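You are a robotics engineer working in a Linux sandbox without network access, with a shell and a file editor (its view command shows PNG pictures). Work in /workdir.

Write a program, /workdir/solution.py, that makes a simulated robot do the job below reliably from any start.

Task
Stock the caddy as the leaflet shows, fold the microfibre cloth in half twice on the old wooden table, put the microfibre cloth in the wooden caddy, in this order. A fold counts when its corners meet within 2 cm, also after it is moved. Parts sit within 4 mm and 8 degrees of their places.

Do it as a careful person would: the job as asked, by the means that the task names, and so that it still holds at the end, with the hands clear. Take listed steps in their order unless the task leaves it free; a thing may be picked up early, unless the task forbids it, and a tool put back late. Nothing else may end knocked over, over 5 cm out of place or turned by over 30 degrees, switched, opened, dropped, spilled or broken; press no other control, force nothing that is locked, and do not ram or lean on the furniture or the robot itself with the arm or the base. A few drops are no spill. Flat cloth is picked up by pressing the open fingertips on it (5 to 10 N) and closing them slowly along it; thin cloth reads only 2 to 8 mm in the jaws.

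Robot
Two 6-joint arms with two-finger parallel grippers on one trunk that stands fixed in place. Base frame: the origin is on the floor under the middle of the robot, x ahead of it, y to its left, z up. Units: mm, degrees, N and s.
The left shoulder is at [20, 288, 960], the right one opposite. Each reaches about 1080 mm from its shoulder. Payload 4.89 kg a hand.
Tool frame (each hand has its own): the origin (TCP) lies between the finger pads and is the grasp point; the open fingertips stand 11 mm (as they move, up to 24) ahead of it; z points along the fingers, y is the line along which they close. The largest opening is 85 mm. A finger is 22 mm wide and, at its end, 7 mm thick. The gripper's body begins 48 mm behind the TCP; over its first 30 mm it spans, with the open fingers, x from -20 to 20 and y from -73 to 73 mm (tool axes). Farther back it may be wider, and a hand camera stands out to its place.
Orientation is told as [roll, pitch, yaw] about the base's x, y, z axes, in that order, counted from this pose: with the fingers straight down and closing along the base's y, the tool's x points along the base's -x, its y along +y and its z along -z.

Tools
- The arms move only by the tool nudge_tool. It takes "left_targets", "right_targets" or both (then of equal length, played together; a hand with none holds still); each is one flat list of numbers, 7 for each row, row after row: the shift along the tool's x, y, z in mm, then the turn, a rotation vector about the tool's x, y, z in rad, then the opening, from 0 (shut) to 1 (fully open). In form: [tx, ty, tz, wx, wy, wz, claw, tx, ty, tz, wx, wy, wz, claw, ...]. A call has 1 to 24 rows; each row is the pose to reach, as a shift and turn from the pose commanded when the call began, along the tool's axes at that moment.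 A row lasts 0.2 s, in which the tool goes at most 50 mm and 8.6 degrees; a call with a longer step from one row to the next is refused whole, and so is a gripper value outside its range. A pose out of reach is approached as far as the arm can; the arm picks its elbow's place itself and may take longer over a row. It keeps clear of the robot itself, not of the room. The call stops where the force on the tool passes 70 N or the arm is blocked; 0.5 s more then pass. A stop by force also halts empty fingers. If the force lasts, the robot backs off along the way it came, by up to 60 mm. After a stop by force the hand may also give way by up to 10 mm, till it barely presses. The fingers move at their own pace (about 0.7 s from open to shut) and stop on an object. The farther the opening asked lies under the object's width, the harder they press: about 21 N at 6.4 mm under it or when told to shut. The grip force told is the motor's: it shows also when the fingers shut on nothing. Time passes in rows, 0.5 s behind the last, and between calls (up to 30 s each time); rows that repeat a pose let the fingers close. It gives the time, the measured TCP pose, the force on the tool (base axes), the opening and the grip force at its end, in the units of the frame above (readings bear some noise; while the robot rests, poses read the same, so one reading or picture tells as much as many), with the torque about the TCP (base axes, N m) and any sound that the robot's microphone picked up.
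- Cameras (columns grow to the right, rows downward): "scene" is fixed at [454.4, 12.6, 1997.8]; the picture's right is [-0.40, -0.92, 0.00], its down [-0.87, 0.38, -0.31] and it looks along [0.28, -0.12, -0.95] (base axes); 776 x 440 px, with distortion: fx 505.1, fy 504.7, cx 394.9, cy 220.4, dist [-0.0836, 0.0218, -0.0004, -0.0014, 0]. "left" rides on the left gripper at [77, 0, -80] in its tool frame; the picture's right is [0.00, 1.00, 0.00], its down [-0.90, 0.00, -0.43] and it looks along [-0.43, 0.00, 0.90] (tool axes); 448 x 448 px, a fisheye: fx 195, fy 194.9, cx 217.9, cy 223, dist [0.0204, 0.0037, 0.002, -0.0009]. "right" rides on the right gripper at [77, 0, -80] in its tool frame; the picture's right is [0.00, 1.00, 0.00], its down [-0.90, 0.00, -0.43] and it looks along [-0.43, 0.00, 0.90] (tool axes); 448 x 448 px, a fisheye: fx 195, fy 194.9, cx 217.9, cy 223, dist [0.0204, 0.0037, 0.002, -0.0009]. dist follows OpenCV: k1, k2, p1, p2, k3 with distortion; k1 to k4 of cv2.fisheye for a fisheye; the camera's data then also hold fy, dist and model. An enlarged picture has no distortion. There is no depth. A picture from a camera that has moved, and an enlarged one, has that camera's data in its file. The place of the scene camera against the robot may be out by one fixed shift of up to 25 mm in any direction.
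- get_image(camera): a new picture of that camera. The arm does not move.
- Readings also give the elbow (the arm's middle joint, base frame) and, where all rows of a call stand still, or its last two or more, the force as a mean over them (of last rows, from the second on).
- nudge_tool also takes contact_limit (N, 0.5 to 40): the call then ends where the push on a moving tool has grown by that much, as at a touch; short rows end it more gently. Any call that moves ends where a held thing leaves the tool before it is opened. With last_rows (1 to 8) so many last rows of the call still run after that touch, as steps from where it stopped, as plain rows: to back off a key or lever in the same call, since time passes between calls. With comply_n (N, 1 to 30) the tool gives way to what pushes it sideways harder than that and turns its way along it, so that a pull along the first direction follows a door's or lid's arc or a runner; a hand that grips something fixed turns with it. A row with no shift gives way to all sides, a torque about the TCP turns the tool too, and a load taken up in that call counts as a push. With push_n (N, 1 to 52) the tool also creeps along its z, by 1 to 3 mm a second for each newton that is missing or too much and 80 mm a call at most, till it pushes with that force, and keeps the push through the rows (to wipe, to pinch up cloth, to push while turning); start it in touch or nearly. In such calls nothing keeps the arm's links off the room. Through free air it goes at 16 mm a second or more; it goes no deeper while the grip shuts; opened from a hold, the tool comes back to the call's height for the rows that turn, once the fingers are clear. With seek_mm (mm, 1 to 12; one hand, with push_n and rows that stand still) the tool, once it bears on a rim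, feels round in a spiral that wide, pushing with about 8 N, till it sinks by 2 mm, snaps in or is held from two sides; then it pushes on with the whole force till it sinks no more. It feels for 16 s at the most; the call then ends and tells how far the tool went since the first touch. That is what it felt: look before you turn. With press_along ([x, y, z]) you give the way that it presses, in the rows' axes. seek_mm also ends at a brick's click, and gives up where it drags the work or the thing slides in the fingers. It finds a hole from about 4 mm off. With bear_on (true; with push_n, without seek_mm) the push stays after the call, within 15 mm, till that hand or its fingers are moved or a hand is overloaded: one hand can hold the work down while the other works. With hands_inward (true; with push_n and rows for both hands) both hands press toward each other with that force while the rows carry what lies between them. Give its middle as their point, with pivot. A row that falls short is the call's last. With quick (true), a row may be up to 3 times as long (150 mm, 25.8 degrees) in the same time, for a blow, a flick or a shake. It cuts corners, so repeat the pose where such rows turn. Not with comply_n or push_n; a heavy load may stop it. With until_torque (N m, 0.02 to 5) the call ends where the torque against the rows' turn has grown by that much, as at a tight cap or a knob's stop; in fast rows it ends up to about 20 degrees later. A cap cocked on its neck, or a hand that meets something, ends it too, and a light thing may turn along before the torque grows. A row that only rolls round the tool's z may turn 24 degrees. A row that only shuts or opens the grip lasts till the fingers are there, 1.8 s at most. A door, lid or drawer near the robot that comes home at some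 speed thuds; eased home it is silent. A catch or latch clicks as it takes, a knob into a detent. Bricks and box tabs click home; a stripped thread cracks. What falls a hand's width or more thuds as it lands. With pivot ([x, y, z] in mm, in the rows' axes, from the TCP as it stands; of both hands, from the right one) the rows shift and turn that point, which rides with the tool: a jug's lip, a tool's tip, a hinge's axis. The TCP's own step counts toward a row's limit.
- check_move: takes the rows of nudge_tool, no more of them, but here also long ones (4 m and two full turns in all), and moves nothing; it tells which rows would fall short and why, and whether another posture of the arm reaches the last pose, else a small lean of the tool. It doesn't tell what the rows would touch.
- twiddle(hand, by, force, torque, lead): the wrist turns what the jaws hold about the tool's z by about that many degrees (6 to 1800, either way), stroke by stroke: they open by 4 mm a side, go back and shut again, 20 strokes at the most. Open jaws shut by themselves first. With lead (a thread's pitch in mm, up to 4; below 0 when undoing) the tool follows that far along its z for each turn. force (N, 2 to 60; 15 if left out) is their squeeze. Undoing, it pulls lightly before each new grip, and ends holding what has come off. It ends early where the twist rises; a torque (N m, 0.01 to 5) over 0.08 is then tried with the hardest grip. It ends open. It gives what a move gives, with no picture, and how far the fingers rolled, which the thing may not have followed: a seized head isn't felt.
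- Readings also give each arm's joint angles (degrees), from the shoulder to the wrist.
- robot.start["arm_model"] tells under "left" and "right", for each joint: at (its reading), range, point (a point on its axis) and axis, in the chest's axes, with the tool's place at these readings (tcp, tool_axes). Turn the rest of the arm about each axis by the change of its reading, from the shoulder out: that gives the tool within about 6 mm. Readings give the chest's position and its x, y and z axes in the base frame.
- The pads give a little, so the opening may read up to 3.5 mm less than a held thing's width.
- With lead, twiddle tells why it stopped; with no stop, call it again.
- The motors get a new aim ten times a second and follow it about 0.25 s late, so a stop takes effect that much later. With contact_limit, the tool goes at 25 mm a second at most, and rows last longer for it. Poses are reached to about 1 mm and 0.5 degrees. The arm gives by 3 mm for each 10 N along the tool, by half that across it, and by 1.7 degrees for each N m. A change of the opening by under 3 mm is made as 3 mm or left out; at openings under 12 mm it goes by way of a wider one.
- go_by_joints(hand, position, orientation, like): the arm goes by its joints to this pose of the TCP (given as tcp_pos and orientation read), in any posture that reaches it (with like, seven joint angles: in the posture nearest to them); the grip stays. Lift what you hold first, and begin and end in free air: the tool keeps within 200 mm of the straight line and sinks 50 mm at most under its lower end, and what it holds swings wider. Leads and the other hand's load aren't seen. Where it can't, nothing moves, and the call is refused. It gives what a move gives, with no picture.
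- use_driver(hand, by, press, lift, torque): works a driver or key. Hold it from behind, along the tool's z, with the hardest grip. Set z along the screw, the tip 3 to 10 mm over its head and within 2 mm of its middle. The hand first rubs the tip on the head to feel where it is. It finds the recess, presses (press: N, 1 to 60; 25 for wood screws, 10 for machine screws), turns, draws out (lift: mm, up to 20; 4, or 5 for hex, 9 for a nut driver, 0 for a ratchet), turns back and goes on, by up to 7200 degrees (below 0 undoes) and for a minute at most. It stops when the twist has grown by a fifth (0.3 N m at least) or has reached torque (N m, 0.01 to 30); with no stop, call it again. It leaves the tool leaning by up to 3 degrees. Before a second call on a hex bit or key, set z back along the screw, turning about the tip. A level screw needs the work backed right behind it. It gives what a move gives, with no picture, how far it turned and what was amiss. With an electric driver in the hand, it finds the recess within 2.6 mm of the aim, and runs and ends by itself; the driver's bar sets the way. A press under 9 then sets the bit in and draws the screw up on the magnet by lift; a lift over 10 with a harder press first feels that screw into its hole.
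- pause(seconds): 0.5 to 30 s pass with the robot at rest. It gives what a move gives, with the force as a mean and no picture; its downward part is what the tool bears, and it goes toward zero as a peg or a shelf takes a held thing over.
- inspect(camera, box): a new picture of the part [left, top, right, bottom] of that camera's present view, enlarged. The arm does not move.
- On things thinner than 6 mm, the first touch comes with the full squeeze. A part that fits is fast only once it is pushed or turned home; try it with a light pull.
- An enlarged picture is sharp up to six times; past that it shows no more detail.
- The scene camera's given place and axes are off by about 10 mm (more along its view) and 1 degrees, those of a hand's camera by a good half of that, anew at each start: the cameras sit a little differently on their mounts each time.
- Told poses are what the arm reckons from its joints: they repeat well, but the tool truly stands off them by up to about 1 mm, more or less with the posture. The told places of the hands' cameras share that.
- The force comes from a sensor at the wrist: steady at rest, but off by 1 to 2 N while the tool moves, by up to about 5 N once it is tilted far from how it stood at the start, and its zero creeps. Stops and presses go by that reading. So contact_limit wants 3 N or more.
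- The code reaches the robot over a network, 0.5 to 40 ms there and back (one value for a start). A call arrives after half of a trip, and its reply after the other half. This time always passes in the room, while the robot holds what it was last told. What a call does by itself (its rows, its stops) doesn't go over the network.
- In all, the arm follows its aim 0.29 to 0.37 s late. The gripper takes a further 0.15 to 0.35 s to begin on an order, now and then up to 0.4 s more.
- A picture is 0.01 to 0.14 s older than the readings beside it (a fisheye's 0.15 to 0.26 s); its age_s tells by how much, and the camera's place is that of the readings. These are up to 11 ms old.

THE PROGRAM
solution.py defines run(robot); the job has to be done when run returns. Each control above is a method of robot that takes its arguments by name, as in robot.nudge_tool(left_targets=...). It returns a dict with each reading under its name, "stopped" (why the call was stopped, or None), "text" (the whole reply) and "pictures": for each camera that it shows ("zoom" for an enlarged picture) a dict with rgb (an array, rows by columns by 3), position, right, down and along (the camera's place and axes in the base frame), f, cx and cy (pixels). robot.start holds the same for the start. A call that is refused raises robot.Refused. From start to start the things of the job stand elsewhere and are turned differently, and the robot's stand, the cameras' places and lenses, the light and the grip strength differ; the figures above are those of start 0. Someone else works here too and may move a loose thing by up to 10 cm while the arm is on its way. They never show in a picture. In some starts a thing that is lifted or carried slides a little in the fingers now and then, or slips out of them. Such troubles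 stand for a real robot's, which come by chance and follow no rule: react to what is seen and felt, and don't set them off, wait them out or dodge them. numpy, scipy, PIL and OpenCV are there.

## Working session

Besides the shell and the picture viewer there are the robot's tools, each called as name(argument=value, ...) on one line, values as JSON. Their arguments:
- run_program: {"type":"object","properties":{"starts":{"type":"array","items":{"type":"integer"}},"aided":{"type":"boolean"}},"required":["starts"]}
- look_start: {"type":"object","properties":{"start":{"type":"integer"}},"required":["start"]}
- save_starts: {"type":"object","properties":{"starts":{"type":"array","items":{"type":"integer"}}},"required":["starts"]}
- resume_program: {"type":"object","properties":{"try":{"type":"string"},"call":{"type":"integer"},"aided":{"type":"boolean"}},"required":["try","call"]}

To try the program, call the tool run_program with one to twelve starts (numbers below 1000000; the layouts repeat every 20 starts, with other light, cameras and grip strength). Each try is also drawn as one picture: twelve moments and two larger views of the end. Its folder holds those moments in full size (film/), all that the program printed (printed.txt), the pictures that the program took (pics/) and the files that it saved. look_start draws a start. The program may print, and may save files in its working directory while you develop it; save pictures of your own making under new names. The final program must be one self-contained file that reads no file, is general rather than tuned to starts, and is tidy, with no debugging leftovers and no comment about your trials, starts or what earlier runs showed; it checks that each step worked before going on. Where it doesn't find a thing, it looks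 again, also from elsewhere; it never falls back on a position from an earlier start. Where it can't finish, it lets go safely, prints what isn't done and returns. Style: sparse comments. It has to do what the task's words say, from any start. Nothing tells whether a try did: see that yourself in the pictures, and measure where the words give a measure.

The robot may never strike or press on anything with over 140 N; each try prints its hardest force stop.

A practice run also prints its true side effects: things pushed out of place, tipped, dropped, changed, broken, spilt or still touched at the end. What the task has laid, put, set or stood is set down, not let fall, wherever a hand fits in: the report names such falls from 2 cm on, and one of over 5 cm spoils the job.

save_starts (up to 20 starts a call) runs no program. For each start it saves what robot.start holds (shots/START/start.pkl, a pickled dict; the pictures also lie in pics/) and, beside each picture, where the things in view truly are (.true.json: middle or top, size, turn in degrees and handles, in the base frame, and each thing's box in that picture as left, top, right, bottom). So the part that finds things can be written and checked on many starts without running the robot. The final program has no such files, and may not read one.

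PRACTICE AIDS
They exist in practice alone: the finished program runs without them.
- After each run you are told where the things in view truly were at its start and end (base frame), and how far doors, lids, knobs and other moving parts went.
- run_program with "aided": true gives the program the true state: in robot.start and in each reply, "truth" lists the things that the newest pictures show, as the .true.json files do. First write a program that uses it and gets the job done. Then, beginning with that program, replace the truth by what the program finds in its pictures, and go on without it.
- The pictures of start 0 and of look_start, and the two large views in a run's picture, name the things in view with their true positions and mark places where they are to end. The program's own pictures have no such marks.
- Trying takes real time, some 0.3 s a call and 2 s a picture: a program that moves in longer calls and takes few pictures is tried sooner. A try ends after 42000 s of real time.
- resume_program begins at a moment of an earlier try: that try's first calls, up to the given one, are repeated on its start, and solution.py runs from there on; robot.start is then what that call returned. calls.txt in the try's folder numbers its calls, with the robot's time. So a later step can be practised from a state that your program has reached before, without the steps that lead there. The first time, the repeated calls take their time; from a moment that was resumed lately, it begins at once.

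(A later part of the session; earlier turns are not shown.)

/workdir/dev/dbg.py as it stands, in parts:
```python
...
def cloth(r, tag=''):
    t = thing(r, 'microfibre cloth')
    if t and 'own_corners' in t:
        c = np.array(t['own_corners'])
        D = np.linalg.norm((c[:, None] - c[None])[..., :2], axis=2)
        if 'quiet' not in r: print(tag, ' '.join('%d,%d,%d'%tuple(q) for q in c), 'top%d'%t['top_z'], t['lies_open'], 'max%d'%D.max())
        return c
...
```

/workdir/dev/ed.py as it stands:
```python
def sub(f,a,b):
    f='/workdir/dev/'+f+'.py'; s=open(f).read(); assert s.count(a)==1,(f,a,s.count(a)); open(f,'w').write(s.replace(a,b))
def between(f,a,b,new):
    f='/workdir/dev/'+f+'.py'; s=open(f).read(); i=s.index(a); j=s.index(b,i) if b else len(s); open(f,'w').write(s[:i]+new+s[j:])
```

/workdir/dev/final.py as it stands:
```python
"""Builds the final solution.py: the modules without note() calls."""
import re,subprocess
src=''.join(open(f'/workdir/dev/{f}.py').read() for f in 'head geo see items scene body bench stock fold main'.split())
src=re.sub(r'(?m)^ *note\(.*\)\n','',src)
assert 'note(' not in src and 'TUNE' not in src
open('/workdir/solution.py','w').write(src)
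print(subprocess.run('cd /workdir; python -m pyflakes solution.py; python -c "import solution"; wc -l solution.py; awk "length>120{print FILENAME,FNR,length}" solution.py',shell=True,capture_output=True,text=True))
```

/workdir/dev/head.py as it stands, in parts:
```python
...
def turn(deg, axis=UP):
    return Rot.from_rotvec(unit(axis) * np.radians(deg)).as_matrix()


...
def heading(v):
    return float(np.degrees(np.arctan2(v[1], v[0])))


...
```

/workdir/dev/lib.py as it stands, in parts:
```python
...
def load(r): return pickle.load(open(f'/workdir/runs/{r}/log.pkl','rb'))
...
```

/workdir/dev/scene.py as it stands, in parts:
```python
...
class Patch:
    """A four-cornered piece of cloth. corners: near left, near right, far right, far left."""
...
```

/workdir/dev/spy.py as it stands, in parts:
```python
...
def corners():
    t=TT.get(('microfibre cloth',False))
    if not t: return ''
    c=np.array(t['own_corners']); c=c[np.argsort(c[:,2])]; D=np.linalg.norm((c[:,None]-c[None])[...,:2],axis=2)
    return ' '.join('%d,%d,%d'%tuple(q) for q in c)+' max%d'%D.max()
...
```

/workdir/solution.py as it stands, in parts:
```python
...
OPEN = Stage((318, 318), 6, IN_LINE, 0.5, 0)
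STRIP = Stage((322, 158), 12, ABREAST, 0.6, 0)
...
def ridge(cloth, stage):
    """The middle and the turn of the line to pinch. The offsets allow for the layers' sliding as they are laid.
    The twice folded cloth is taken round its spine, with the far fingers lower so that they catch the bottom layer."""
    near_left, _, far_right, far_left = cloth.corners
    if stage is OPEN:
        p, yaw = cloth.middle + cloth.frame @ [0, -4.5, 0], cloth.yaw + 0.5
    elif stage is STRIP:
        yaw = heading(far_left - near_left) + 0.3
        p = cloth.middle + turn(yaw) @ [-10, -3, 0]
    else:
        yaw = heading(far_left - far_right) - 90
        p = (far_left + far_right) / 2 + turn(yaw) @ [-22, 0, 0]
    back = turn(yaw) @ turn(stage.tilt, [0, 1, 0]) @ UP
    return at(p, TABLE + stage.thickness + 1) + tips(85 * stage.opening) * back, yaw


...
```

```bash
cd /workdir && grep -h TRIAL runs/027_start*/notes.txt | cut -c10- | sort -k2,2 -s | cut -c1-200; python dev/t_stage.py 023 027 2>&1 | tail -45
```

```text
 TRIAL A 0 0 [16, 12] [783, 782] drawn [16 16 16 19] hang [17 15 17] | -1,-1 -5,4 -9,3 > -2,-4 -4,1 -11,4 D [-1 -3]
 TRIAL A 0 1 [15, 14] [782, 781] drawn [17 16 17 18] hang [11 12 14] | 4,-8 -4,6 -9,3 > 4,-13 -2,-1 -8,3 D [ 0 -5]
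 TRIAL A 3 1 [17, 14] [782, 782] drawn [12 14 14 16] hang [25 20 22] | -4,-17 -6,-5 -12,2 > -8,-13 -6,-3 -12,5 D [-4  4]
 TRIAL A 0 2 [16, 12] [782, 782] drawn [16 16 17 20] hang [ 9 13 16] | 6,-3 -1,10 -8,6 > 1,1 -2,13 -9,7 D [-5  4]
 TRIAL A 0 3 [13, 13] [782, 782] drawn [16 17 17 19] hang [ 9 13 15] | 6,-5 -4,4 -8,1 > 4,-7 -4,2 -10,1 D [-2 -2]
 TRIAL A 0 4 [15, 14] [782, 781] drawn [12 13 15 17] hang [17 16 17] | 4,-7 -5,3 -9,0 > 0,-12 -3,-4 -8,0 D [-4 -5]
 TRIAL A 0 5 [16, 13] [782, 781] drawn [14 14 16 19] hang [14 15 16] | 5,-7 -3,3 -8,2 > 2,-8 -3,0 -9,3 D [-3 -1]
 TRIAL A 0 6 [14, 12] [783, 783] drawn [16 16 17 19] hang [11 12 20] | 6,-1 -1,8 -9,5 > 3,-1 0,7 -12,7 D [-3  0]
 TRIAL A 0 7 [11, 11] [784, 783] drawn [17 17 18 20] hang [15 12 20] | 5,0 1,1 -9,-1 > 1,-2 0,-2 -14,1 D [-4 -2]
 TRIAL A 4 7 [13, 12] [782, 783] drawn [14 14 16 20] hang [42 17 31] | -12,4 -4,1 -18,5 > -27,18 -6,5 -21,10 D [-15  14]
 TRIAL A 0 8 [12, 12] [782, 782] drawn [16 16 17 20] hang [12 14 16] | 4,-4 -4,6 -9,3 > 1,-5 -4,4 -10,4 D [-3 -1]
 TRIAL A 4 8 [16, 8] [783, 786] drawn [-1 -1  5  9] hang [69 43 24] | -12,-2 -14,3 -16,2 > -53,50 -33,28 -18,10 D [-41  52]
 TRIAL A 0 9 [16, 16] [784, 782] drawn [14 14 16 18] hang [23 19 19] | -2,0 -6,2 -10,-3 > -5,-3 -6,-2 -11,-1 D [-3 -3]
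 TRIAL A 0 10 [10, 11] [783, 782] drawn [17 17 18 21] hang [15 12 16] | -2,2 -4,3 -10,0 > 0,-6 -2,-3 -12,1 D [ 2 -8]
 TRIAL A 0 11 [14, 12] [782, 782] drawn [16 17 17 20] hang [18 13 16] | 3,0 -1,5 -8,4 > -10,6 -3,7 -12,5 D [-13   6]
 TRIAL B 1 1 [18, 14] [782, 781] drawn [35 35 36 39] hang [17 13 16] | 4,-13 -2,-1 -8,3 > -2,-13 -3,-3 -9,3 D [-6  0]
 TRIAL B 4 1 [17, 14] [783, 782] drawn [35 34 35 38] hang [27 19 20] | -8,-13 -6,-3 -12,5 > -10,-9 -8,-1 -13,7 D [-2  4]
 TRIAL B 1 2 [17, 11] [782, 782] drawn [27 28 35 37] hang [38 16 16] | 1,1 -2,13 -9,7 > -25,21 -6,17 -8,9 D [-26  20]
 TRIAL B 3 3 [14, 14] [782, 782] drawn [35 35 36 38] hang [14 11 17] | 2,-7 -1,0 -10,3 > 2,-7 0,-1 -11,3 D [0 0]
 TRIAL B 1 4 [16, 15] [783, 782] drawn [34 34 35 38] hang [20 16 17] | 0,-12 -3,-4 -8,0 > -5,-11 -5,-4 -11,1 D [-5  1]
 TRIAL B 3 5 [19, 15] [782, 783] drawn [ 5  4  2 39] hang [61 27 25] | 62,5 45,12 28,19 > -44,28 -16,10 -17,13 D [-106   23]
 TRIAL B 1 7 [11, 12] [783, 783] drawn [35 36 38 40] hang [15 10 20] | 1,-2 0,-2 -14,1 > 0,-3 -1,-3 -14,3 D [-1 -1]
 TRIAL B 2 7 [11, 13] [783, 783] drawn [34 34 35 38] hang [13 10 20] | 0,-3 -1,-3 -14,3 > 1,-5 0,-3 -14,4 D [ 1 -2]
 TRIAL B 2 8 [14, 14] [782, 782] drawn [32 33 34 36] hang [21 21 21] | -6,-1 -9,7 -13,6 > -11,1 -13,7 -15,5 D [-5  2]
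 TRIAL B 4 10 [16, 13] [783, 782] drawn [30 32 34 38] hang [66 25 26] | -39,13 -10,-1 -20,4 > -45,28 -11,5 -16,7 D [-6 15]
 TRIAL B 1 11 [13, 12] [782, 782] drawn [34 34 36 41] hang [32 17 22] | -10,6 -3,7 -12,5 > -16,9 -6,8 -15,7 D [-6  3]
 TRIAL C 1 0 [16, 12] [782, 780] drawn [12 12 13 15] hang [20 15 18] | -2,-4 -4,1 -11,4 > -1,-8 -3,-4 -11,3 D [ 1 -4]
 TRIAL C 3 2 [14, 11] [779, 779] drawn [ 7  7  8 15] hang [52 22 23] | -28,18 -7,14 -11,10 > -36,30 -11,19 -14,14 D [-8 12]
 TRIAL C 2 3 [14, 14] [779, 780] drawn [13 13 14 16] hang [14 13 16] | 3,-7 -3,1 -10,3 > 2,-7 -1,0 -10,3 D [-1  0]
 TRIAL C 2 4 [14, 14] [782, 782] drawn [ 8  8 10 16] hang [27 20 22] | -5,-11 -5,-4 -11,1 > -11,-10 -8,-4 -12,4 D [-6  1]
 TRIAL C 1 9 [15, 17] [780, 779] drawn [ 8  8  9 15] hang [23 19 21] | -5,-3 -6,-2 -11,-1 > -6,-2 -7,-2 -12,0 D [-1  1]
 TRIAL C 2 10 [13, 11] [781, 781] drawn [11 11 14 17] hang [37 12 21] | -13,0 2,-7 -13,3 > -28,12 -4,-2 -15,6 D [-15  12]
 TRIAL C 4 11 [14, 12] [780, 780] drawn [ 9  9 11 18] hang [67 24 32] | -37,22 -10,12 -21,13 > -52,41 -12,15 -24,17 D [-15  19]
 TRIAL D 2 0 [15, 14] [783, 780] drawn [22 24 27 32] hang [26 18 20] | -1,-8 -3,-4 -11,3 > -11,-4 -8,-2 -13,5 D [-10   4]
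 TRIAL D 1 3 [14, 14] [779, 780] drawn [32 31 33 35] hang [10 14 16] | 4,-7 -4,2 -10,1 > 3,-7 -3,1 -10,3 D [-1  0]
 TRIAL D 3 4 [14, 14] [782, 780] drawn [29 29 29 35] hang [29 19 22] | -11,-10 -8,-4 -12,4 > -10,-12 -6,-7 -12,4 D [ 1 -2]
 TRIAL D 1 5 [18, 18] [779, 778] drawn [25 25 28 34] hang [20 20 19] | 2,-8 -3,0 -9,3 > -8,-10 -9,-1 -12,4 D [-10  -2]
 TRIAL D 4 5 [17, 14] [779, 779] drawn [28 30 30 36] hang [62 22 23] | -44,28 -16,10 -17,13 > -55,33 -15,9 -17,11 D [-11   5]
 TRIAL D 3 11 [12, 11] [781, 779] drawn [29 29 34 38] hang [53 23 29] | -22,13 -10,10 -22,11 > -37,22 -10,12 -21,13 D [-15   9]
 TRIAL E 2 2 [16, 10] [778, 778] drawn [11 12 12 18] hang [47 19 20] | -25,21 -6,17 -8,9 > -28,18 -7,14 -11,10 D [-3 -3]
 TRIAL E 4 4 [12, 11] [779, 779] drawn [ 3  4  8 14] hang [54 24 24] | -10,-12 -6,-7 -12,4 > -33,-6 -7,-11 -14,4 D [-23   6]
 TRIAL E 1 10 [9, 12] [778, 779] drawn [ 9 10 14 17] hang [30  9 19] | 0,-6 -2,-3 -12,1 > -13,0 2,-7 -13,3 D [-13   6]
 TRIAL F 2 1 [18, 16] [781, 781] drawn [22 22 23 25] hang [15 13 17] | -2,-13 -3,-3 -9,3 > -4,-17 -6,-5 -12,2 D [-2 -4]
 TRIAL F 4 2 [16, 14] [781, 781] drawn [19 20 21 25] hang [57 27 26] | -36,30 -11,19 -14,14 > -45,31 -19,20 -20,16 D [-9  1]
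 TRIAL F 4 3 [15, 14] [782, 781] drawn [19 19 21 23] hang [15 14 19] | 2,-7 0,-1 -11,3 > -2,-8 -2,-2 -13,3 D [-4 -1]
 TRIAL F 2 5 [18, 18] [781, 781] drawn [19 19 20 22] hang [23 20 20] | -8,-10 -9,-1 -12,4 > 62,5 45,12 28,19 D [70 15]
 TRIAL F 3 7 [16, 13] [781, 782] drawn [20 21 23 25] hang [20  9 20] | 1,-5 0,-3 -14,4 > -12,4 -4,1 -18,5 D [-13   9]
 TRIAL F 1 8 [15, 15] [781, 781] drawn [20 20 22 23] hang [12 14 15] | 1,-5 -4,4 -10,4 > -6,-1 -9,7 -13,6 D [-7  4]
 TRIAL F 3 8 [16, 15] [781, 782] drawn [20 21 22 24] hang [21 21 20] | -11,1 -13,7 -15,5 > -12,-2 -14,3 -16,2 D [-1 -3]
 TRIAL F 3 10 [16, 14] [782, 782] drawn [22 23 23 26] hang [47 15 25] | -28,12 -4,-2 -15,6 > -39,13 -10,-1 -20,4 D [-11   1]
 TRIAL F 2 11 [17, 14] [781, 781] drawn [20 21 22 25] hang [28 13 21] | -16,9 -6,8 -15,7 > -22,13 -10,10 -22,11 D [-6  4]
023/201 d 6.6 r  0.4 -> far   8,  8 near   8,  6 | top: d  9.4 r  1.0 lat 13 || 14  -1, -2 24  -5, -6 34 -10, -4
023/204 d 7.8 r  0.3 -> far  10, 12 near  10,  5 | top: d 13.4 r -0.5 lat 10 || 14 -12,  1 24 -13, -5 34 -20, -1
023/206 d 4.5 r  0.4 -> far   4, -4 near   5,  1 | top: d  6.9 r -0.3 lat 18 || 14   5, -3 24  -2,  8 34  -8,  6
023/207 d 3.8 r  0.1 -> far   7, -1 near   8, -2 | top: d  8.4 r -0.2 lat 19 || 14   2,  0 24  -3,  8 34  -9,  5
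023/208 d 4.2 r  0.4 -> far   5, -3 near   6,  0 | top: d  7.3 r -0.1 lat 19 || 14   6, -3 24  -2,  7 34  -9,  4
023/209 d 5.7 r  0.2 -> far   9,  3 near   9,  1 | top: d  8.0 r  0.1 lat 17 || 14   4, -2 24  -1,  4 34  -9,  2
023/210 d 6.1 r  0.4 -> far   7,  3 near   7,  5 | top: d  9.3 r  0.8 lat 14 || 14  -4, 10 24  -7, 10 34 -10, -2
023/211 d 6.9 r  0.1 -> far   8,  7 near   9,  5 | top: d  9.3 r  0.7 lat 14 || 14  -2,  6 24  -4,  3 34  -9, -3
023/213 d 5.0 r  0.3 -> far   6, -1 near   7,  1 | top: d  8.5 r  0.1 lat 17 || 14   4, -3 24  -3,  5 34  -9,  2
023/214 d 5.4 r  0.4 -> far   8,  0 near   9, -1 | top: d  7.9 r -0.5 lat 18 || 14   2, -1 24  -3,  5 34  -9,  4
023/216 d 4.6 r  0.6 -> far   2, -5 near   3,  3 | top: d  5.1 r  0.5 lat 18 || 14   8, -2 24  -1,  8 34  -6,  0
023/219 d 5.2 r  0.6 -> far   4, -1 near   5,  7 | top: d  5.9 r  1.2 lat 13 || 14   7, -6 24  -2,  3 34  -8, -2
027/300 d 4.2 r  0.3 -> far   8,  0 near   8,  0 | top: d  9.4 r -0.3 lat 18 || 14  -1, -1 24  -5,  4 34  -9,  3
027/301 d 2.8 r  0.6 -> far   2, -8 near   3,  1 | top: d  7.3 r  0.7 lat 19 || 14   4, -8 24  -4,  6 34  -9,  3
027/302 d 3.7 r  0.5 -> far   5, -6 near   6,  0 | top: d  7.3 r  0.7 lat 17 || 14   6, -3 24  -1, 10 34  -8,  6
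027/303 d 5.3 r  0.4 -> far   5, -1 near   6,  5 | top: d  7.1 r  0.4 lat 14 || 14   6, -5 24  -4,  4 34  -8,  1
027/304 d 4.7 r  0.8 -> far   3, -4 near   4,  4 | top: d  9.1 r  0.6 lat 14 || 14   4, -7 24  -5,  3 34  -9,  0
027/305 d 4.5 r  0.7 -> far   3, -4 near   5,  3 | top: d  7.9 r  0.9 lat 16 || 14   5, -7 24  -3,  3 34  -8,  2
027/306 d 4.4 r  0.4 -> far   6, -3 near   7, -2 | top: d  5.9 r -0.1 lat 18 || 14   6, -1 24  -1,  8 34  -9,  5
027/307 d 6.7 r -0.1 -> far   9,  9 near  10,  3 | top: d  6.2 r -0.1 lat 12 || 14   5,  0 24   1,  1 34  -9, -1
027/308 d 3.6 r  0.4 -> far   6, -4 near   6,  1 | top: d  7.6 r  0.1 lat 18 || 14   4, -4 24  -4,  6 34  -9,  3
027/309 d 5.4 r  0.3 -> far   7,  4 near   7,  4 | top: d  9.4 r  0.3 lat 14 || 14  -2,  0 24  -6,  2 34 -10, -3
027/310 d 5.9 r  0.3 -> far   9,  4 near   9,  0 | top: d  9.1 r -0.4 lat 16 || 14  -2,  2 24  -4,  3 34 -10,  0
027/311 d 5.6 r  0.4 -> far   9,  1 near  10, -2 | top: d  8.0 r -0.3 lat 16 || 14   3,  0 24  -1,  5 34  -8,  4
24 mean [ 5.1   0.38  8.08  0.22 15.94  6.25  0.25  6.96  2.    2.38 -1.62 -3.46  4.38 -9.25  1.42]
std [1.15 0.19 1.65 0.49 2.4  2.33 4.99 2.07 2.63 4.41 3.91 2.71 3.83 2.4  2.93]
farx [ 4.27  0.9  -6.76] res 1.3
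fary [-14.63   3.49  -7.6 ] res 1.4
nearx [ 5.23  0.79 -6.  ] res 1.1
neary [-8.63  1.62  6.2 ] res 2.0
14x [21.92 -2.43  0.51] res 1.7
14y [-7.99  0.82 -1.07] res 3.6
14x [23.86 -0.71  2.86 -2.2  -0.12 -0.07] res 1.4
14y [-33.73   2.81  -7.95   0.5    2.17   1.02] res 2.5
24x [ 9.63  0.01 -2.41 -1.5  -0.28] res 1.2
24y [21.23 -1.9  -2.92 -0.73 -0.58] res 2.6
34x [ 1.28 -0.45 -1.07 -1.    1.  ] res 1.3
34y [11.44 -1.6   1.54 -0.21 -3.45] res 1.5
```

```bash
cd /workdir && cat dev/t_pose3.py; cat dev/t_pose2.py; grep -n "class Patch" -A45 dev/scene.py; grep -n "def find_cloth" -A40 dev/scene.py
```

```text
import os,glob; os.environ['PARTS']='head geo see items scene'
exec(open('/workdir/dev/lib.py').read())
src=open('/workdir/dev/fold.py').read(); exec(src[:src.index('class Folder')])
D=pickle.load(open('/workdir/dev/poses.pkl','rb'))
def cl(e):
    t=[t for t in e['truth'] or [] if 'cloth' in t['name']]
    return np.array(t[0]['own_corners']) if t else None
out={}
for n,st,k,c,o,eye,plain in D:
    if k!='fish': continue
    L,T=load(n); I=[i for i,e in enumerate(L) if e['tag'].startswith('in place')]; e=L[I[st]]
    after=cl(next(e for e in L[I[st]+1:] if e['p'][2]>950 and cl(e) is not None))
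    P=Patch(o); p,yaw=ridge(P,STAGES[st]); H=hand_poses(STAGES[st].grips,p,yaw)
    force=[l for l in open(f'/workdir/runs/{n}/notes.txt') if ' pinch ' in l][st]
    out[n,st]=dict(o=o,c=c,left=np.array(e['left'][0]),right=e['p'],after=after,pinch=force,lo=e['left'][1],R=e['R'])
    if n.startswith('027'): print(n,st,e['left'][0]-H['left'][0],e['p']-H['right'][0])
pickle.dump(out,open('/workdir/dev/poses2.pkl','wb'))
import os,glob; os.environ['PARTS']='head geo see items scene'
exec(open('/workdir/dev/lib.py').read())
D=pickle.load(open('/workdir/dev/poses.pkl','rb'))
def mom(o):
    m=cv2.moments(o[:,:2].astype('f4')); c=np.array([m['m10'],m['m01'],0])/m['m00']
    z=(o[:,0]-c[0])+1j*(o[:,1]-c[1]); dz=np.roll(z,-1)-z; zm=z+dz/2; da=np.abs((zm.conj()*dz).imag)
    return c,np.degrees(np.angle(-(zm**4*da).sum()))/4,np.degrees(np.angle((zm**2*da).sum()))/2
for st in (0,1):
  for k,only in (('fish',''),('fish','027'),('zoom','027')):
    R=[]
    for n,s,kk,c,o,eye,plain in D:
        if s!=st or kk!=k or not n.startswith(only): continue
        P=Patch(o); cen,y4,y2=mom(o)
        if st==0:
            nl,nr,fr,fl=c; yaw=heading(fr+fl-nr-nl); M=c.mean(0); F=turn(yaw)
            R.append([*((P.middle-M)@F)[:2],*((cen-M)@F)[:2],P.yaw-yaw,y4-yaw,np.sqrt(P.area),plain])
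        else:
            yaw=heading(c[2]-c[1]); M=(c[1]+c[2])/2; F=turn(yaw); nl,nr,fr,fl=P.corners
            R.append([*((P.middle-M)@F)[:2],*((cen-M)@F)[:2],((fr-M)@F)[0],((fl+nl)/2-M)@F[:,0],P.yaw-yaw,heading(fl-nl)-yaw,heading(fr-nr)-yaw,heading(fl-fr)-90-yaw,y4-yaw,y2-yaw])
    R=np.array(R); print(st,k,only,len(R),'\n  mean',R.mean(0),'\n  std ',R.std(0))
99:class Patch:
100-    """A four-cornered piece of cloth. corners: near left, near right, far right, far left."""
101-
102-    def __init__(self, outline):
103-        points = outline[:, :2].astype('f4')
104-        yaw = (cv2.minAreaRect(points)[2] + 45) % 90 - 45
105-        ways = np.array([[-1, 1, 0], [-1, -1, 0], [1, -1, 0], [1, 1, 0]]) @ turn(yaw).T
106-        reach = outline @ ways.T
107-        self.corners = nl, nr, fr, fl = np.array([outline[r > r.max() - 2.5].mean(0) for r in reach.T])
108-        self.outline, self.middle = outline, self.corners.mean(0)
109-        self.yaw = heading(fr + fl - nr - nl)
110-        self.frame = turn(self.yaw)
111-        self.sides = np.linalg.norm(self.corners - np.roll(self.corners, -1, 0), axis=1)
112-        self.size = np.array([self.sides[1::2].mean(), self.sides[::2].mean()])
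113-        self.area = cv2.contourArea(points)
79:def find_cloth(view, near, things):
80-    """The cloth's outline, and the share of it that is in plain view."""
81-    steps = np.arange(-330, 331)
82-    G = grid(near[0] + steps, near[1] + steps, [TABLE + 8])[:, :, 0]
83-    blue = view.flat(view.tone[..., 2] - view.tone[..., 0], G)
84-    seen = cv2.resize(view.sees(G[::4, ::4], things).astype('u1'), blue.shape, interpolation=cv2.INTER_NEAREST)
85-    sure = (view.flat(view.tint('blue'), G) > 0.7) & (seen > 0)
86-    if sure.sum() < 3000:
87-        return None, 0.0
88-    mask = view.flat(cv2.dilate(view.tint('blue'), np.ones((5, 5))), G) > 0.8
89-    mask &= blue > 0.3 * np.median(blue[sure]) - 0.3
90-    mask = cv2.morphologyEx(mask.astype('u1') * seen, cv2.MORPH_OPEN, np.ones((5, 5), 'u1'))
91-    contours = [c[:, 0] for c in cv2.findContours(mask, cv2.RETR_EXTERNAL, cv2.CHAIN_APPROX_NONE)[0]
92-                if cv2.contourArea(c) > 3000]
93-    if not contours:
94-        return None, 0.0
95-    j, i = max(contours, key=lambda c: cv2.contourArea(c) * np.exp(-np.linalg.norm(c.mean(0) - 330) / 150)).T
96-    return G[i, j], cv2.erode(seen, np.ones((9, 9), 'u1'), borderValue=0)[i, j].mean()
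97-
98-
99-class Patch:
100-    """A four-cornered piece of cloth. corners: near left, near right, far right, far left."""
101-
102-    def __init__(self, outline):
103-        points = outline[:, :2].astype('f4')
104-        yaw = (cv2.minAreaRect(points)[2] + 45) % 90 - 45
105-        ways = np.array([[-1, 1, 0], [-1, -1, 0], [1, -1, 0], [1, 1, 0]]) @ turn(yaw).T
106-        reach = outline @ ways.T
107-        self.corners = nl, nr, fr, fl = np.array([outline[r > r.max() - 2.5].mean(0) for r in reach.T])
108-        self.outline, self.middle = outline, self.corners.mean(0)
109-        self.yaw = heading(fr + fl - nr - nl)
110-        self.frame = turn(self.yaw)
111-        self.sides = np.linalg.norm(self.corners - np.roll(self.corners, -1, 0), axis=1)
112-        self.size = np.array([self.sides[1::2].mean(), self.sides[::2].mean()])
113-        self.area = cv2.contourArea(points)
```

```bash
cd /workdir && cat > dev/t_reg.py <<'E'
import os,glob; os.environ['PARTS']='head geo see items scene'
exec(open('/workdir/dev/lib.py').read())
D=pickle.load(open('/workdir/dev/poses2.pkl','rb'))
rows=[]
for (n,st),d in sorted(D.items()):
    if st!=1: continue
    P=Patch(d['o']); nl,nr,fr,fl=P.corners; c=d['c']; a=d['after']
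    yaw=heading(d['left']-d['right'])-90; mid=(d['left']+d['right'])/2; F=turn(yaw)
    top=heading(c[2]-c[1]); bot=heading(c[3]-c[0]); M=(c[1]+c[2])/2
    r=[yaw-top,yaw-bot,yaw-P.yaw,yaw-heading(fl-nl),yaw-heading(fr-nr),yaw-heading(fl-fr)+90,yaw-heading(nl-nr)+90,((mid-M)@F)[0],((mid-P.middle)@F)[0],((d['right']-M)@F)[1],((mid-P.middle)@F)[1],P.size[1],P.size[0],*(a[2]-a[1])[:2]]
    print(n,np.array(r),d['pinch'][16:].strip()[:70]); rows.append(r)
X=np.array(rows); print(X.mean(0),X.std(0),sep='\n')
names='top bot P spine free far near dx_true dx_seen lat_true lat_seen w len'.split()
for k,lab in((-2,'14x'),(-1,'14y')):
    import itertools
    res=[]
    for m in (1,2,3):
        for cols in itertools.combinations(range(13),m):
            A=np.c_[np.ones(len(X)),X[:,cols]]; w=np.linalg.lstsq(A,X[:,k],rcond=None)[0]
            H=A@np.linalg.pinv(A); loo=(X[:,k]-A@w)/(1-np.diag(H))
            res.append((m,np.sqrt((loo**2).mean()),[names[c] for c in cols],w))
    for m in (1,2,3):
        for r in sorted([r for r in res if r[0]==m],key=lambda r:r[1])[:5]: print(lab,'%.2f'%r[1],r[2],r[3])
E
python dev/t_reg.py
```

```text
021_start100 [  0.69  -0.56  -0.11   0.07  -0.3    3.71   2.6   -4.4   -8.5   15.17  -1.76 155.25 322.11   8.    -6.  ] (9.2, 22.2, 780.9) (9.7, 23.2, 779.5)
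021_start102 [ -0.62  -1.51  -0.68  -0.54  -0.82   3.4    1.37  -6.8   -7.63  18.03  -2.02 156.02 323.83   5.     2.  ] (11.6, 12.8, 780.3) (10.0, 16.1, 781.0)
021_start103 [ -0.23   0.66  -0.06   0.3   -0.41   2.43   3.44  -7.12  -8.37  16.81  -0.69 153.88 324.64   5.    -4.  ] (8.4, 44.5, 781.3) (8.4, 34.6, 780.0)
021_start108 [  0.69   1.41   0.44   1.17  -0.27   3.93   4.44  -6.75  -9.67  13.53  -1.76 154.69 327.28   4.     0.  ] (9.1, 31.7, 780.1) (8.9, 32.0, 780.4)
021_start112 [  0.72  -0.18   0.16   0.56  -0.24   3.85   2.88  -4.23  -8.77  13.65  -2.62 156.77 325.56   7.    -4.  ] (9.5, 21.0, 780.9) (9.5, 17.4, 780.4)
021_start115 [ -0.97   0.82  -0.15   0.08  -0.37   4.09   3.5  -10.92  -9.22  11.58  -0.92 154.21 320.18  -4.     5.  ] (8.8, 28.0, 779.7) (8.8, 27.3, 780.1)
021_start117 [  0.19   0.19   0.03   0.37  -0.32   3.65   3.28  -5.35  -8.63  16.02  -0.68 154.74 324.49   6.    -1.  ] (8.5, 30.6, 781.6) (8.5, 37.0, 780.1)
021_start118 [  0.01   1.08   0.11   0.64  -0.41   3.18   4.29  -5.75  -8.37  15.22  -0.74 154.3  325.     6.    -2.  ] (8.7, 27.7, 781.4) (9.1, 27.8, 780.1)
022_start120 [  0.1   -0.44  -0.17   0.14  -0.49   2.6    2.65  -6.04  -9.89  13.04  -2.63 156.34 324.85   7.    -4.  ] (8.0, 41.2, 781.0) (8.4, 41.5, 780.2)
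022_start122 [  0.2   -0.33   0.11   0.21  -0.     3.75   2.66  -7.6   -9.36  16.86  -1.76 154.92 323.46   5.    -4.  ] (8.7, 29.3, 780.5) (8.7, 28.8, 781.2)
022_start123 [ -0.81  -0.45  -0.12  -0.01  -0.23   2.84   2.    -8.47  -8.53  19.28  -1.63 155.79 324.35  -3.     9.  ] (8.8, 40.6, 780.1) (8.4, 36.2, 780.8)
022_start124 [ -0.93  -1.82  -1.06  -1.21  -0.91   2.35   0.69  -4.83  -8.37  19.2   -3.28 158.49 322.23   5.     8.  ] (8.4, 33.2, 781.1) (8.4, 37.2, 780.1)
022_start125 [ -0.71  -1.43  -0.69  -0.65  -0.74   2.56   0.83  -7.44  -8.82  17.52  -1.43 155.09 321.36   4.    -1.  ] (11.2, 22.8, 780.8) (8.8, 27.8, 781.0)
022_start126 [ -1.15  -0.61  -0.71  -0.44  -0.98   1.99   2.61 -10.72  -9.48  17.23  -1.12 153.51 324.14  -2.     2.  ] (9.2, 32.6, 781.6) (8.9, 30.6, 780.4)
022_start129 [ -0.19  -0.73  -0.46  -0.27  -0.65   2.21   2.39  -6.63  -8.68  14.7   -1.69 155.31 323.88   7.    -3.  ] (8.8, 32.8, 781.6) (8.0, 43.4, 779.9)
022_start130 [  0.25  -0.82  -0.19  -0.06  -0.31   2.86   1.69  -5.27  -8.39  14.57  -1.98 157.04 324.43   7.     0.  ] (11.9, 13.3, 780.8) (9.6, 21.0, 780.2)
022_start131 [ -0.15   0.2   -0.04   0.35  -0.43   3.06   3.12  -6.79  -9.42  15.46  -1.73 154.5  325.1    6.    -4.  ] (8.2, 40.7, 780.9) (8.2, 43.4, 780.3)
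022_start132 [ -0.58  -0.76  -0.16   0.12  -0.44   2.97   2.33  -8.24  -9.32  17.89  -1.48 155.11 323.5    3.     8.  ] (8.5, 35.5, 781.2) (7.9, 38.6, 780.1)
022_start133 [ -0.31  -0.13  -0.08   0.05  -0.22   2.55   2.27  -5.66  -8.63  16.99  -1.79 155.32 324.84   6.     1.  ] (8.3, 39.5, 781.2) (8.3, 39.8, 780.2)
022_start135 [ -0.15  -1.22  -0.28  -0.05  -0.51   2.88   2.22  -7.58  -9.18  14.26  -2.21 155.91 323.59   5.    -3.  ] (9.0, 32.7, 780.4) (9.0, 32.5, 780.2)
023_start201 [  1.     1.18   0.78   1.4    0.15   4.37   4.47  -8.17 -11.42  13.24  -0.87 154.44 325.24  -1.    -2.  ] (8.8, 31.7, 780.7) (9.2, 28.2, 780.8)
023_start204 [ -0.49   0.76  -0.19   0.27  -0.65   3.6    3.71 -14.02 -12.84  10.34  -2.17 154.86 323.35 -12.     1.  ] (9.9, 27.7, 780.3) (8.7, 28.3, 780.5)
023_start206 [ -0.25  -1.15  -0.14  -0.05  -0.23   3.29   1.84  -7.26  -9.89  17.86  -1.32 155.65 323.11   5.    -3.  ] (9.5, 37.1, 780.5) (8.0, 43.9, 780.1)
023_start207 [ -0.25  -0.07   0.3    0.4    0.2    3.85   2.81  -8.74 -10.14  19.14  -1.66 155.35 324.08   2.     0.  ] (9.1, 43.5, 780.5) (8.8, 25.2, 780.8)
023_start208 [ -0.05  -0.59   0.16   0.3    0.01   3.51   2.49  -7.35  -9.9   18.9   -2.59 157.5  325.82   6.    -3.  ] (10.0, 39.0, 781.0) (8.0, 40.7, 779.3)
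023_start209 [  0.1    0.45   0.36   0.65   0.07   2.69   3.41  -7.87  -9.91  17.01  -1.68 153.83 323.82   4.    -2.  ] (9.9, 30.2, 780.7) (8.8, 25.9, 780.4)
023_start210 [  0.79   0.43   0.49   0.85   0.14   4.     3.67  -8.3  -11.26  13.86  -2.5  157.38 326.79  -4.    10.  ] (10.1, 24.1, 779.8) (9.1, 24.3, 781.4)
023_start211 [  0.7    1.06   0.5    0.95   0.05   3.38   4.11  -8.37 -11.37  14.38  -0.92 154.25 324.45  -2.     6.  ] (9.9, 20.2, 780.5) (9.9, 18.7, 780.3)
023_start213 [  0.11  -0.25   0.27   0.47   0.06   2.94   2.49  -8.33  -9.7   17.34  -2.02 156.17 324.7    4.    -3.  ] (10.4, 34.1, 780.9) (8.9, 27.8, 781.1)
023_start214 [ -0.51  -0.33   0.05   0.16  -0.06   3.     3.38  -8.63 -10.49  17.75  -1.37 154.8  324.05   2.    -1.  ] (9.2, 35.4, 780.7) (8.4, 34.6, 780.3)
023_start216 [  0.46  -0.98   0.01  -0.16   0.17   3.76   1.88  -4.47  -9.39  18.01  -2.43 157.26 322.06   8.    -2.  ] (9.1, 23.7, 781.1) (9.1, 22.9, 780.1)
023_start219 [  1.15  -0.27   0.4    0.62   0.18   4.98   3.24  -4.46 -11.21  12.85  -3.11 158.66 325.91   7.    -6.  ] (8.8, 25.6, 780.5) (9.2, 26.9, 780.6)
027_start300 [ -0.27  -0.27  -0.01   0.24  -0.26   2.81   2.74  -9.73 -10.34  18.08  -2.69 154.82 323.97  -1.    -1.  ] (9.5, 22.3, 780.8) (8.7, 25.7, 781.4)
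027_start301 [  0.67  -0.94   0.37   0.36   0.39   4.62   2.47  -6.42  -9.88  18.99  -3.26 159.4  324.56   4.    -8.  ] (10.1, 21.5, 780.3) (9.5, 21.9, 779.7)
027_start302 [  0.69  -0.38   0.57   0.36   0.79   3.98   2.69  -6.4   -9.98  17.44  -3.12 158.   322.16   6.    -3.  ] (10.4, 27.4, 780.3) (8.9, 28.1, 779.8)
027_start303 [  0.36  -0.71  -0.13   0.07  -0.33   3.28   2.51  -6.6  -10.35  14.    -3.34 156.2  324.13   6.    -5.  ] (9.7, 19.7, 780.4) (9.7, 20.6, 780.1)
027_start304 [  0.56  -0.88   0.15   0.31  -0.     3.95   1.84  -8.43 -10.1   13.72  -3.63 156.1  320.98   4.    -7.  ] (9.7, 22.9, 780.7) (8.8, 22.5, 780.1)
027_start305 [  0.92  -0.33   0.59   0.7    0.48   4.44   2.26  -6.7   -9.97  15.74  -2.81 155.74 322.62   5.    -7.  ] (9.9, 20.2, 780.4) (9.2, 20.1, 780.2)
027_start306 [ -0.08  -0.26   0.32   0.42   0.22   3.12   2.19  -6.    -9.99  18.14  -2.75 156.11 323.94   6.    -1.  ] (8.4, 27.8, 780.7) (8.4, 35.7, 780.1)
027_start307 [ -0.12   0.95   0.11   0.62  -0.38   2.95   4.78  -6.35 -10.02  12.43  -3.05 154.05 325.8    5.     0.  ] (8.4, 30.2, 781.0) (9.2, 31.1, 780.6)
027_start308 [  0.12  -0.78   0.2    0.39   0.02   3.93   2.56  -7.47 -10.11  17.87  -3.31 156.67 324.5    4.    -4.  ] (9.7, 27.6, 780.4) (8.5, 31.9, 780.9)
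027_start309 [  0.26   0.26   0.12   0.54  -0.29   3.45   3.19  -9.02 -10.    14.19  -3.3  154.93 324.23  -2.     0.  ] (9.9, 23.7, 780.8) (9.1, 23.6, 781.4)
027_start310 [ -0.39   0.32  -0.03   0.34  -0.4    2.82   3.14  -9.66 -10.65  15.9   -3.23 154.36 323.58  -2.     2.  ] (8.0, 43.5, 780.1) (8.7, 32.4, 780.9)
027_start311 [ -0.25   0.28   0.28   0.38   0.18   2.35   2.69  -8.32  -9.74  15.84  -3.24 155.17 327.17   3.     0.  ] (9.9, 28.1, 780.7) (8.7, 25.8, 780.2)
[  0.03  -0.21   0.03   0.26  -0.19   3.32   2.77  -7.36  -9.68  15.91  -2.14 155.66 324.09   3.27  -0.91]
[0.56 0.76 0.37 0.46 0.37 0.68 0.89 1.9  1.   2.24 0.85 1.36 1.49 4.08 4.2 ]
14x 2.02 ['dx_true'] [17.23  1.9 ]
14x 3.64 ['dx_seen'] [25.7   2.32]
14x 3.93 ['bot'] [ 2.83 -2.15]
14x 4.01 ['w'] [-151.78    1.  ]
14x 4.04 ['near'] [ 7.48 -1.52]
14x 1.97 ['bot', 'dx_true'] [16.33 -0.83  1.8 ]
14x 1.98 ['far', 'dx_true'] [20.14 -0.8   1.93]
14x 1.99 ['dx_true', 'dx_seen'] [22.01  1.73  0.62]
14x 2.00 ['dx_true', 'lat_true'] [13.49  1.85  0.21]
14x 2.01 ['near', 'dx_true'] [18.39 -0.59  1.83]
14x 1.84 ['bot', 'dx_true', 'w'] [126.32  -1.41   1.96  -0.7 ]
14x 1.94 ['near', 'dx_true', 'w'] [106.14  -0.91   1.98  -0.55]
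14x 1.95 ['free', 'far', 'dx_true'] [21.57  1.27 -1.21  1.91]
14x 1.96 ['bot', 'far', 'dx_true'] [18.8  -0.71 -0.64  1.84]
14x 1.97 ['bot', 'dx_true', 'dx_seen'] [19.98 -0.68  1.69  0.45]
14y 3.90 ['top'] [-0.8  -3.64]
14y 4.15 ['dx_true'] [-6.31 -0.73]
14y 4.17 ['free'] [-1.6  -3.56]
14y 4.20 ['far'] [ 5.31 -1.87]
14y 4.28 ['P'] [-0.81 -3.04]
14y 3.83 ['top', 'bot'] [-0.49 -4.11  1.45]
14y 3.90 ['top', 'near'] [-3.41 -4.12  0.95]
14y 3.93 ['top', 'len'] [-175.2    -4.02    0.54]
14y 3.94 ['top', 'lat_true'] [ 1.81 -3.85 -0.16]
14y 3.95 ['top', 'free'] [-0.78 -3.69  0.13]
14y 3.80 ['top', 'bot', 'w'] [-193.58   -5.67    2.96    1.24]
14y 3.84 ['top', 'bot', 'near'] [ 4.01 -3.85  3.03 -1.51]
14y 3.87 ['top', 'bot', 'lat_true'] [-2.18 -4.02  1.6   0.11]
14y 3.88 ['top', 'bot', 'far'] [-1.65 -4.4   1.45  0.35]
14y 3.88 ['top', 'bot', 'free'] [-0.49 -4.11  1.45  0.01]
```

```bash
cd /workdir && python - <<'E'
exec(open('dev/ed.py').read())
sub('fold',"""    near_left, _, far_right, far_left = cloth.corners
    if stage is OPEN:
        p, yaw = cloth.middle + cloth.frame @ [0, -4.5, 0], cloth.yaw + 0.5
    elif stage is STRIP:
        yaw = heading(far_left - near_left) + 0.3
        p = cloth.middle + turn(yaw) @ [-10, -3, 0]
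    else:
""","""    if stage is OPEN:
        p, yaw = cloth.middle + cloth.frame @ [0, -4.5, 0], cloth.yaw + 0.35
    elif stage is STRIP:
        p, yaw = cloth.middle + cloth.frame @ [-10, -3, 0], cloth.yaw - 0.1
    else:
        far_right, far_left = cloth.corners[2:]
""")
E
python dev/final.py >/dev/null; python dev/lint.py; diff solution.py bak/solution_026.py
```

```text
unused def run
1322a1323
>     near_left, _, far_right, far_left = cloth.corners
1324c1325
<         p, yaw = cloth.middle + cloth.frame @ [0, -4.5, 0], cloth.yaw + 0.35
---
>         p, yaw = cloth.middle + cloth.frame @ [0, -4.5, 0], cloth.yaw + 0.5
1326c1327,1328
<         p, yaw = cloth.middle + cloth.frame @ [-10, -3, 0], cloth.yaw - 0.1
---
>         yaw = heading(far_left - near_left) + 0.3
>         p = cloth.middle + turn(yaw) @ [-10, -3, 0]
1328d1329
<         far_right, far_left = cloth.corners[2:]
```

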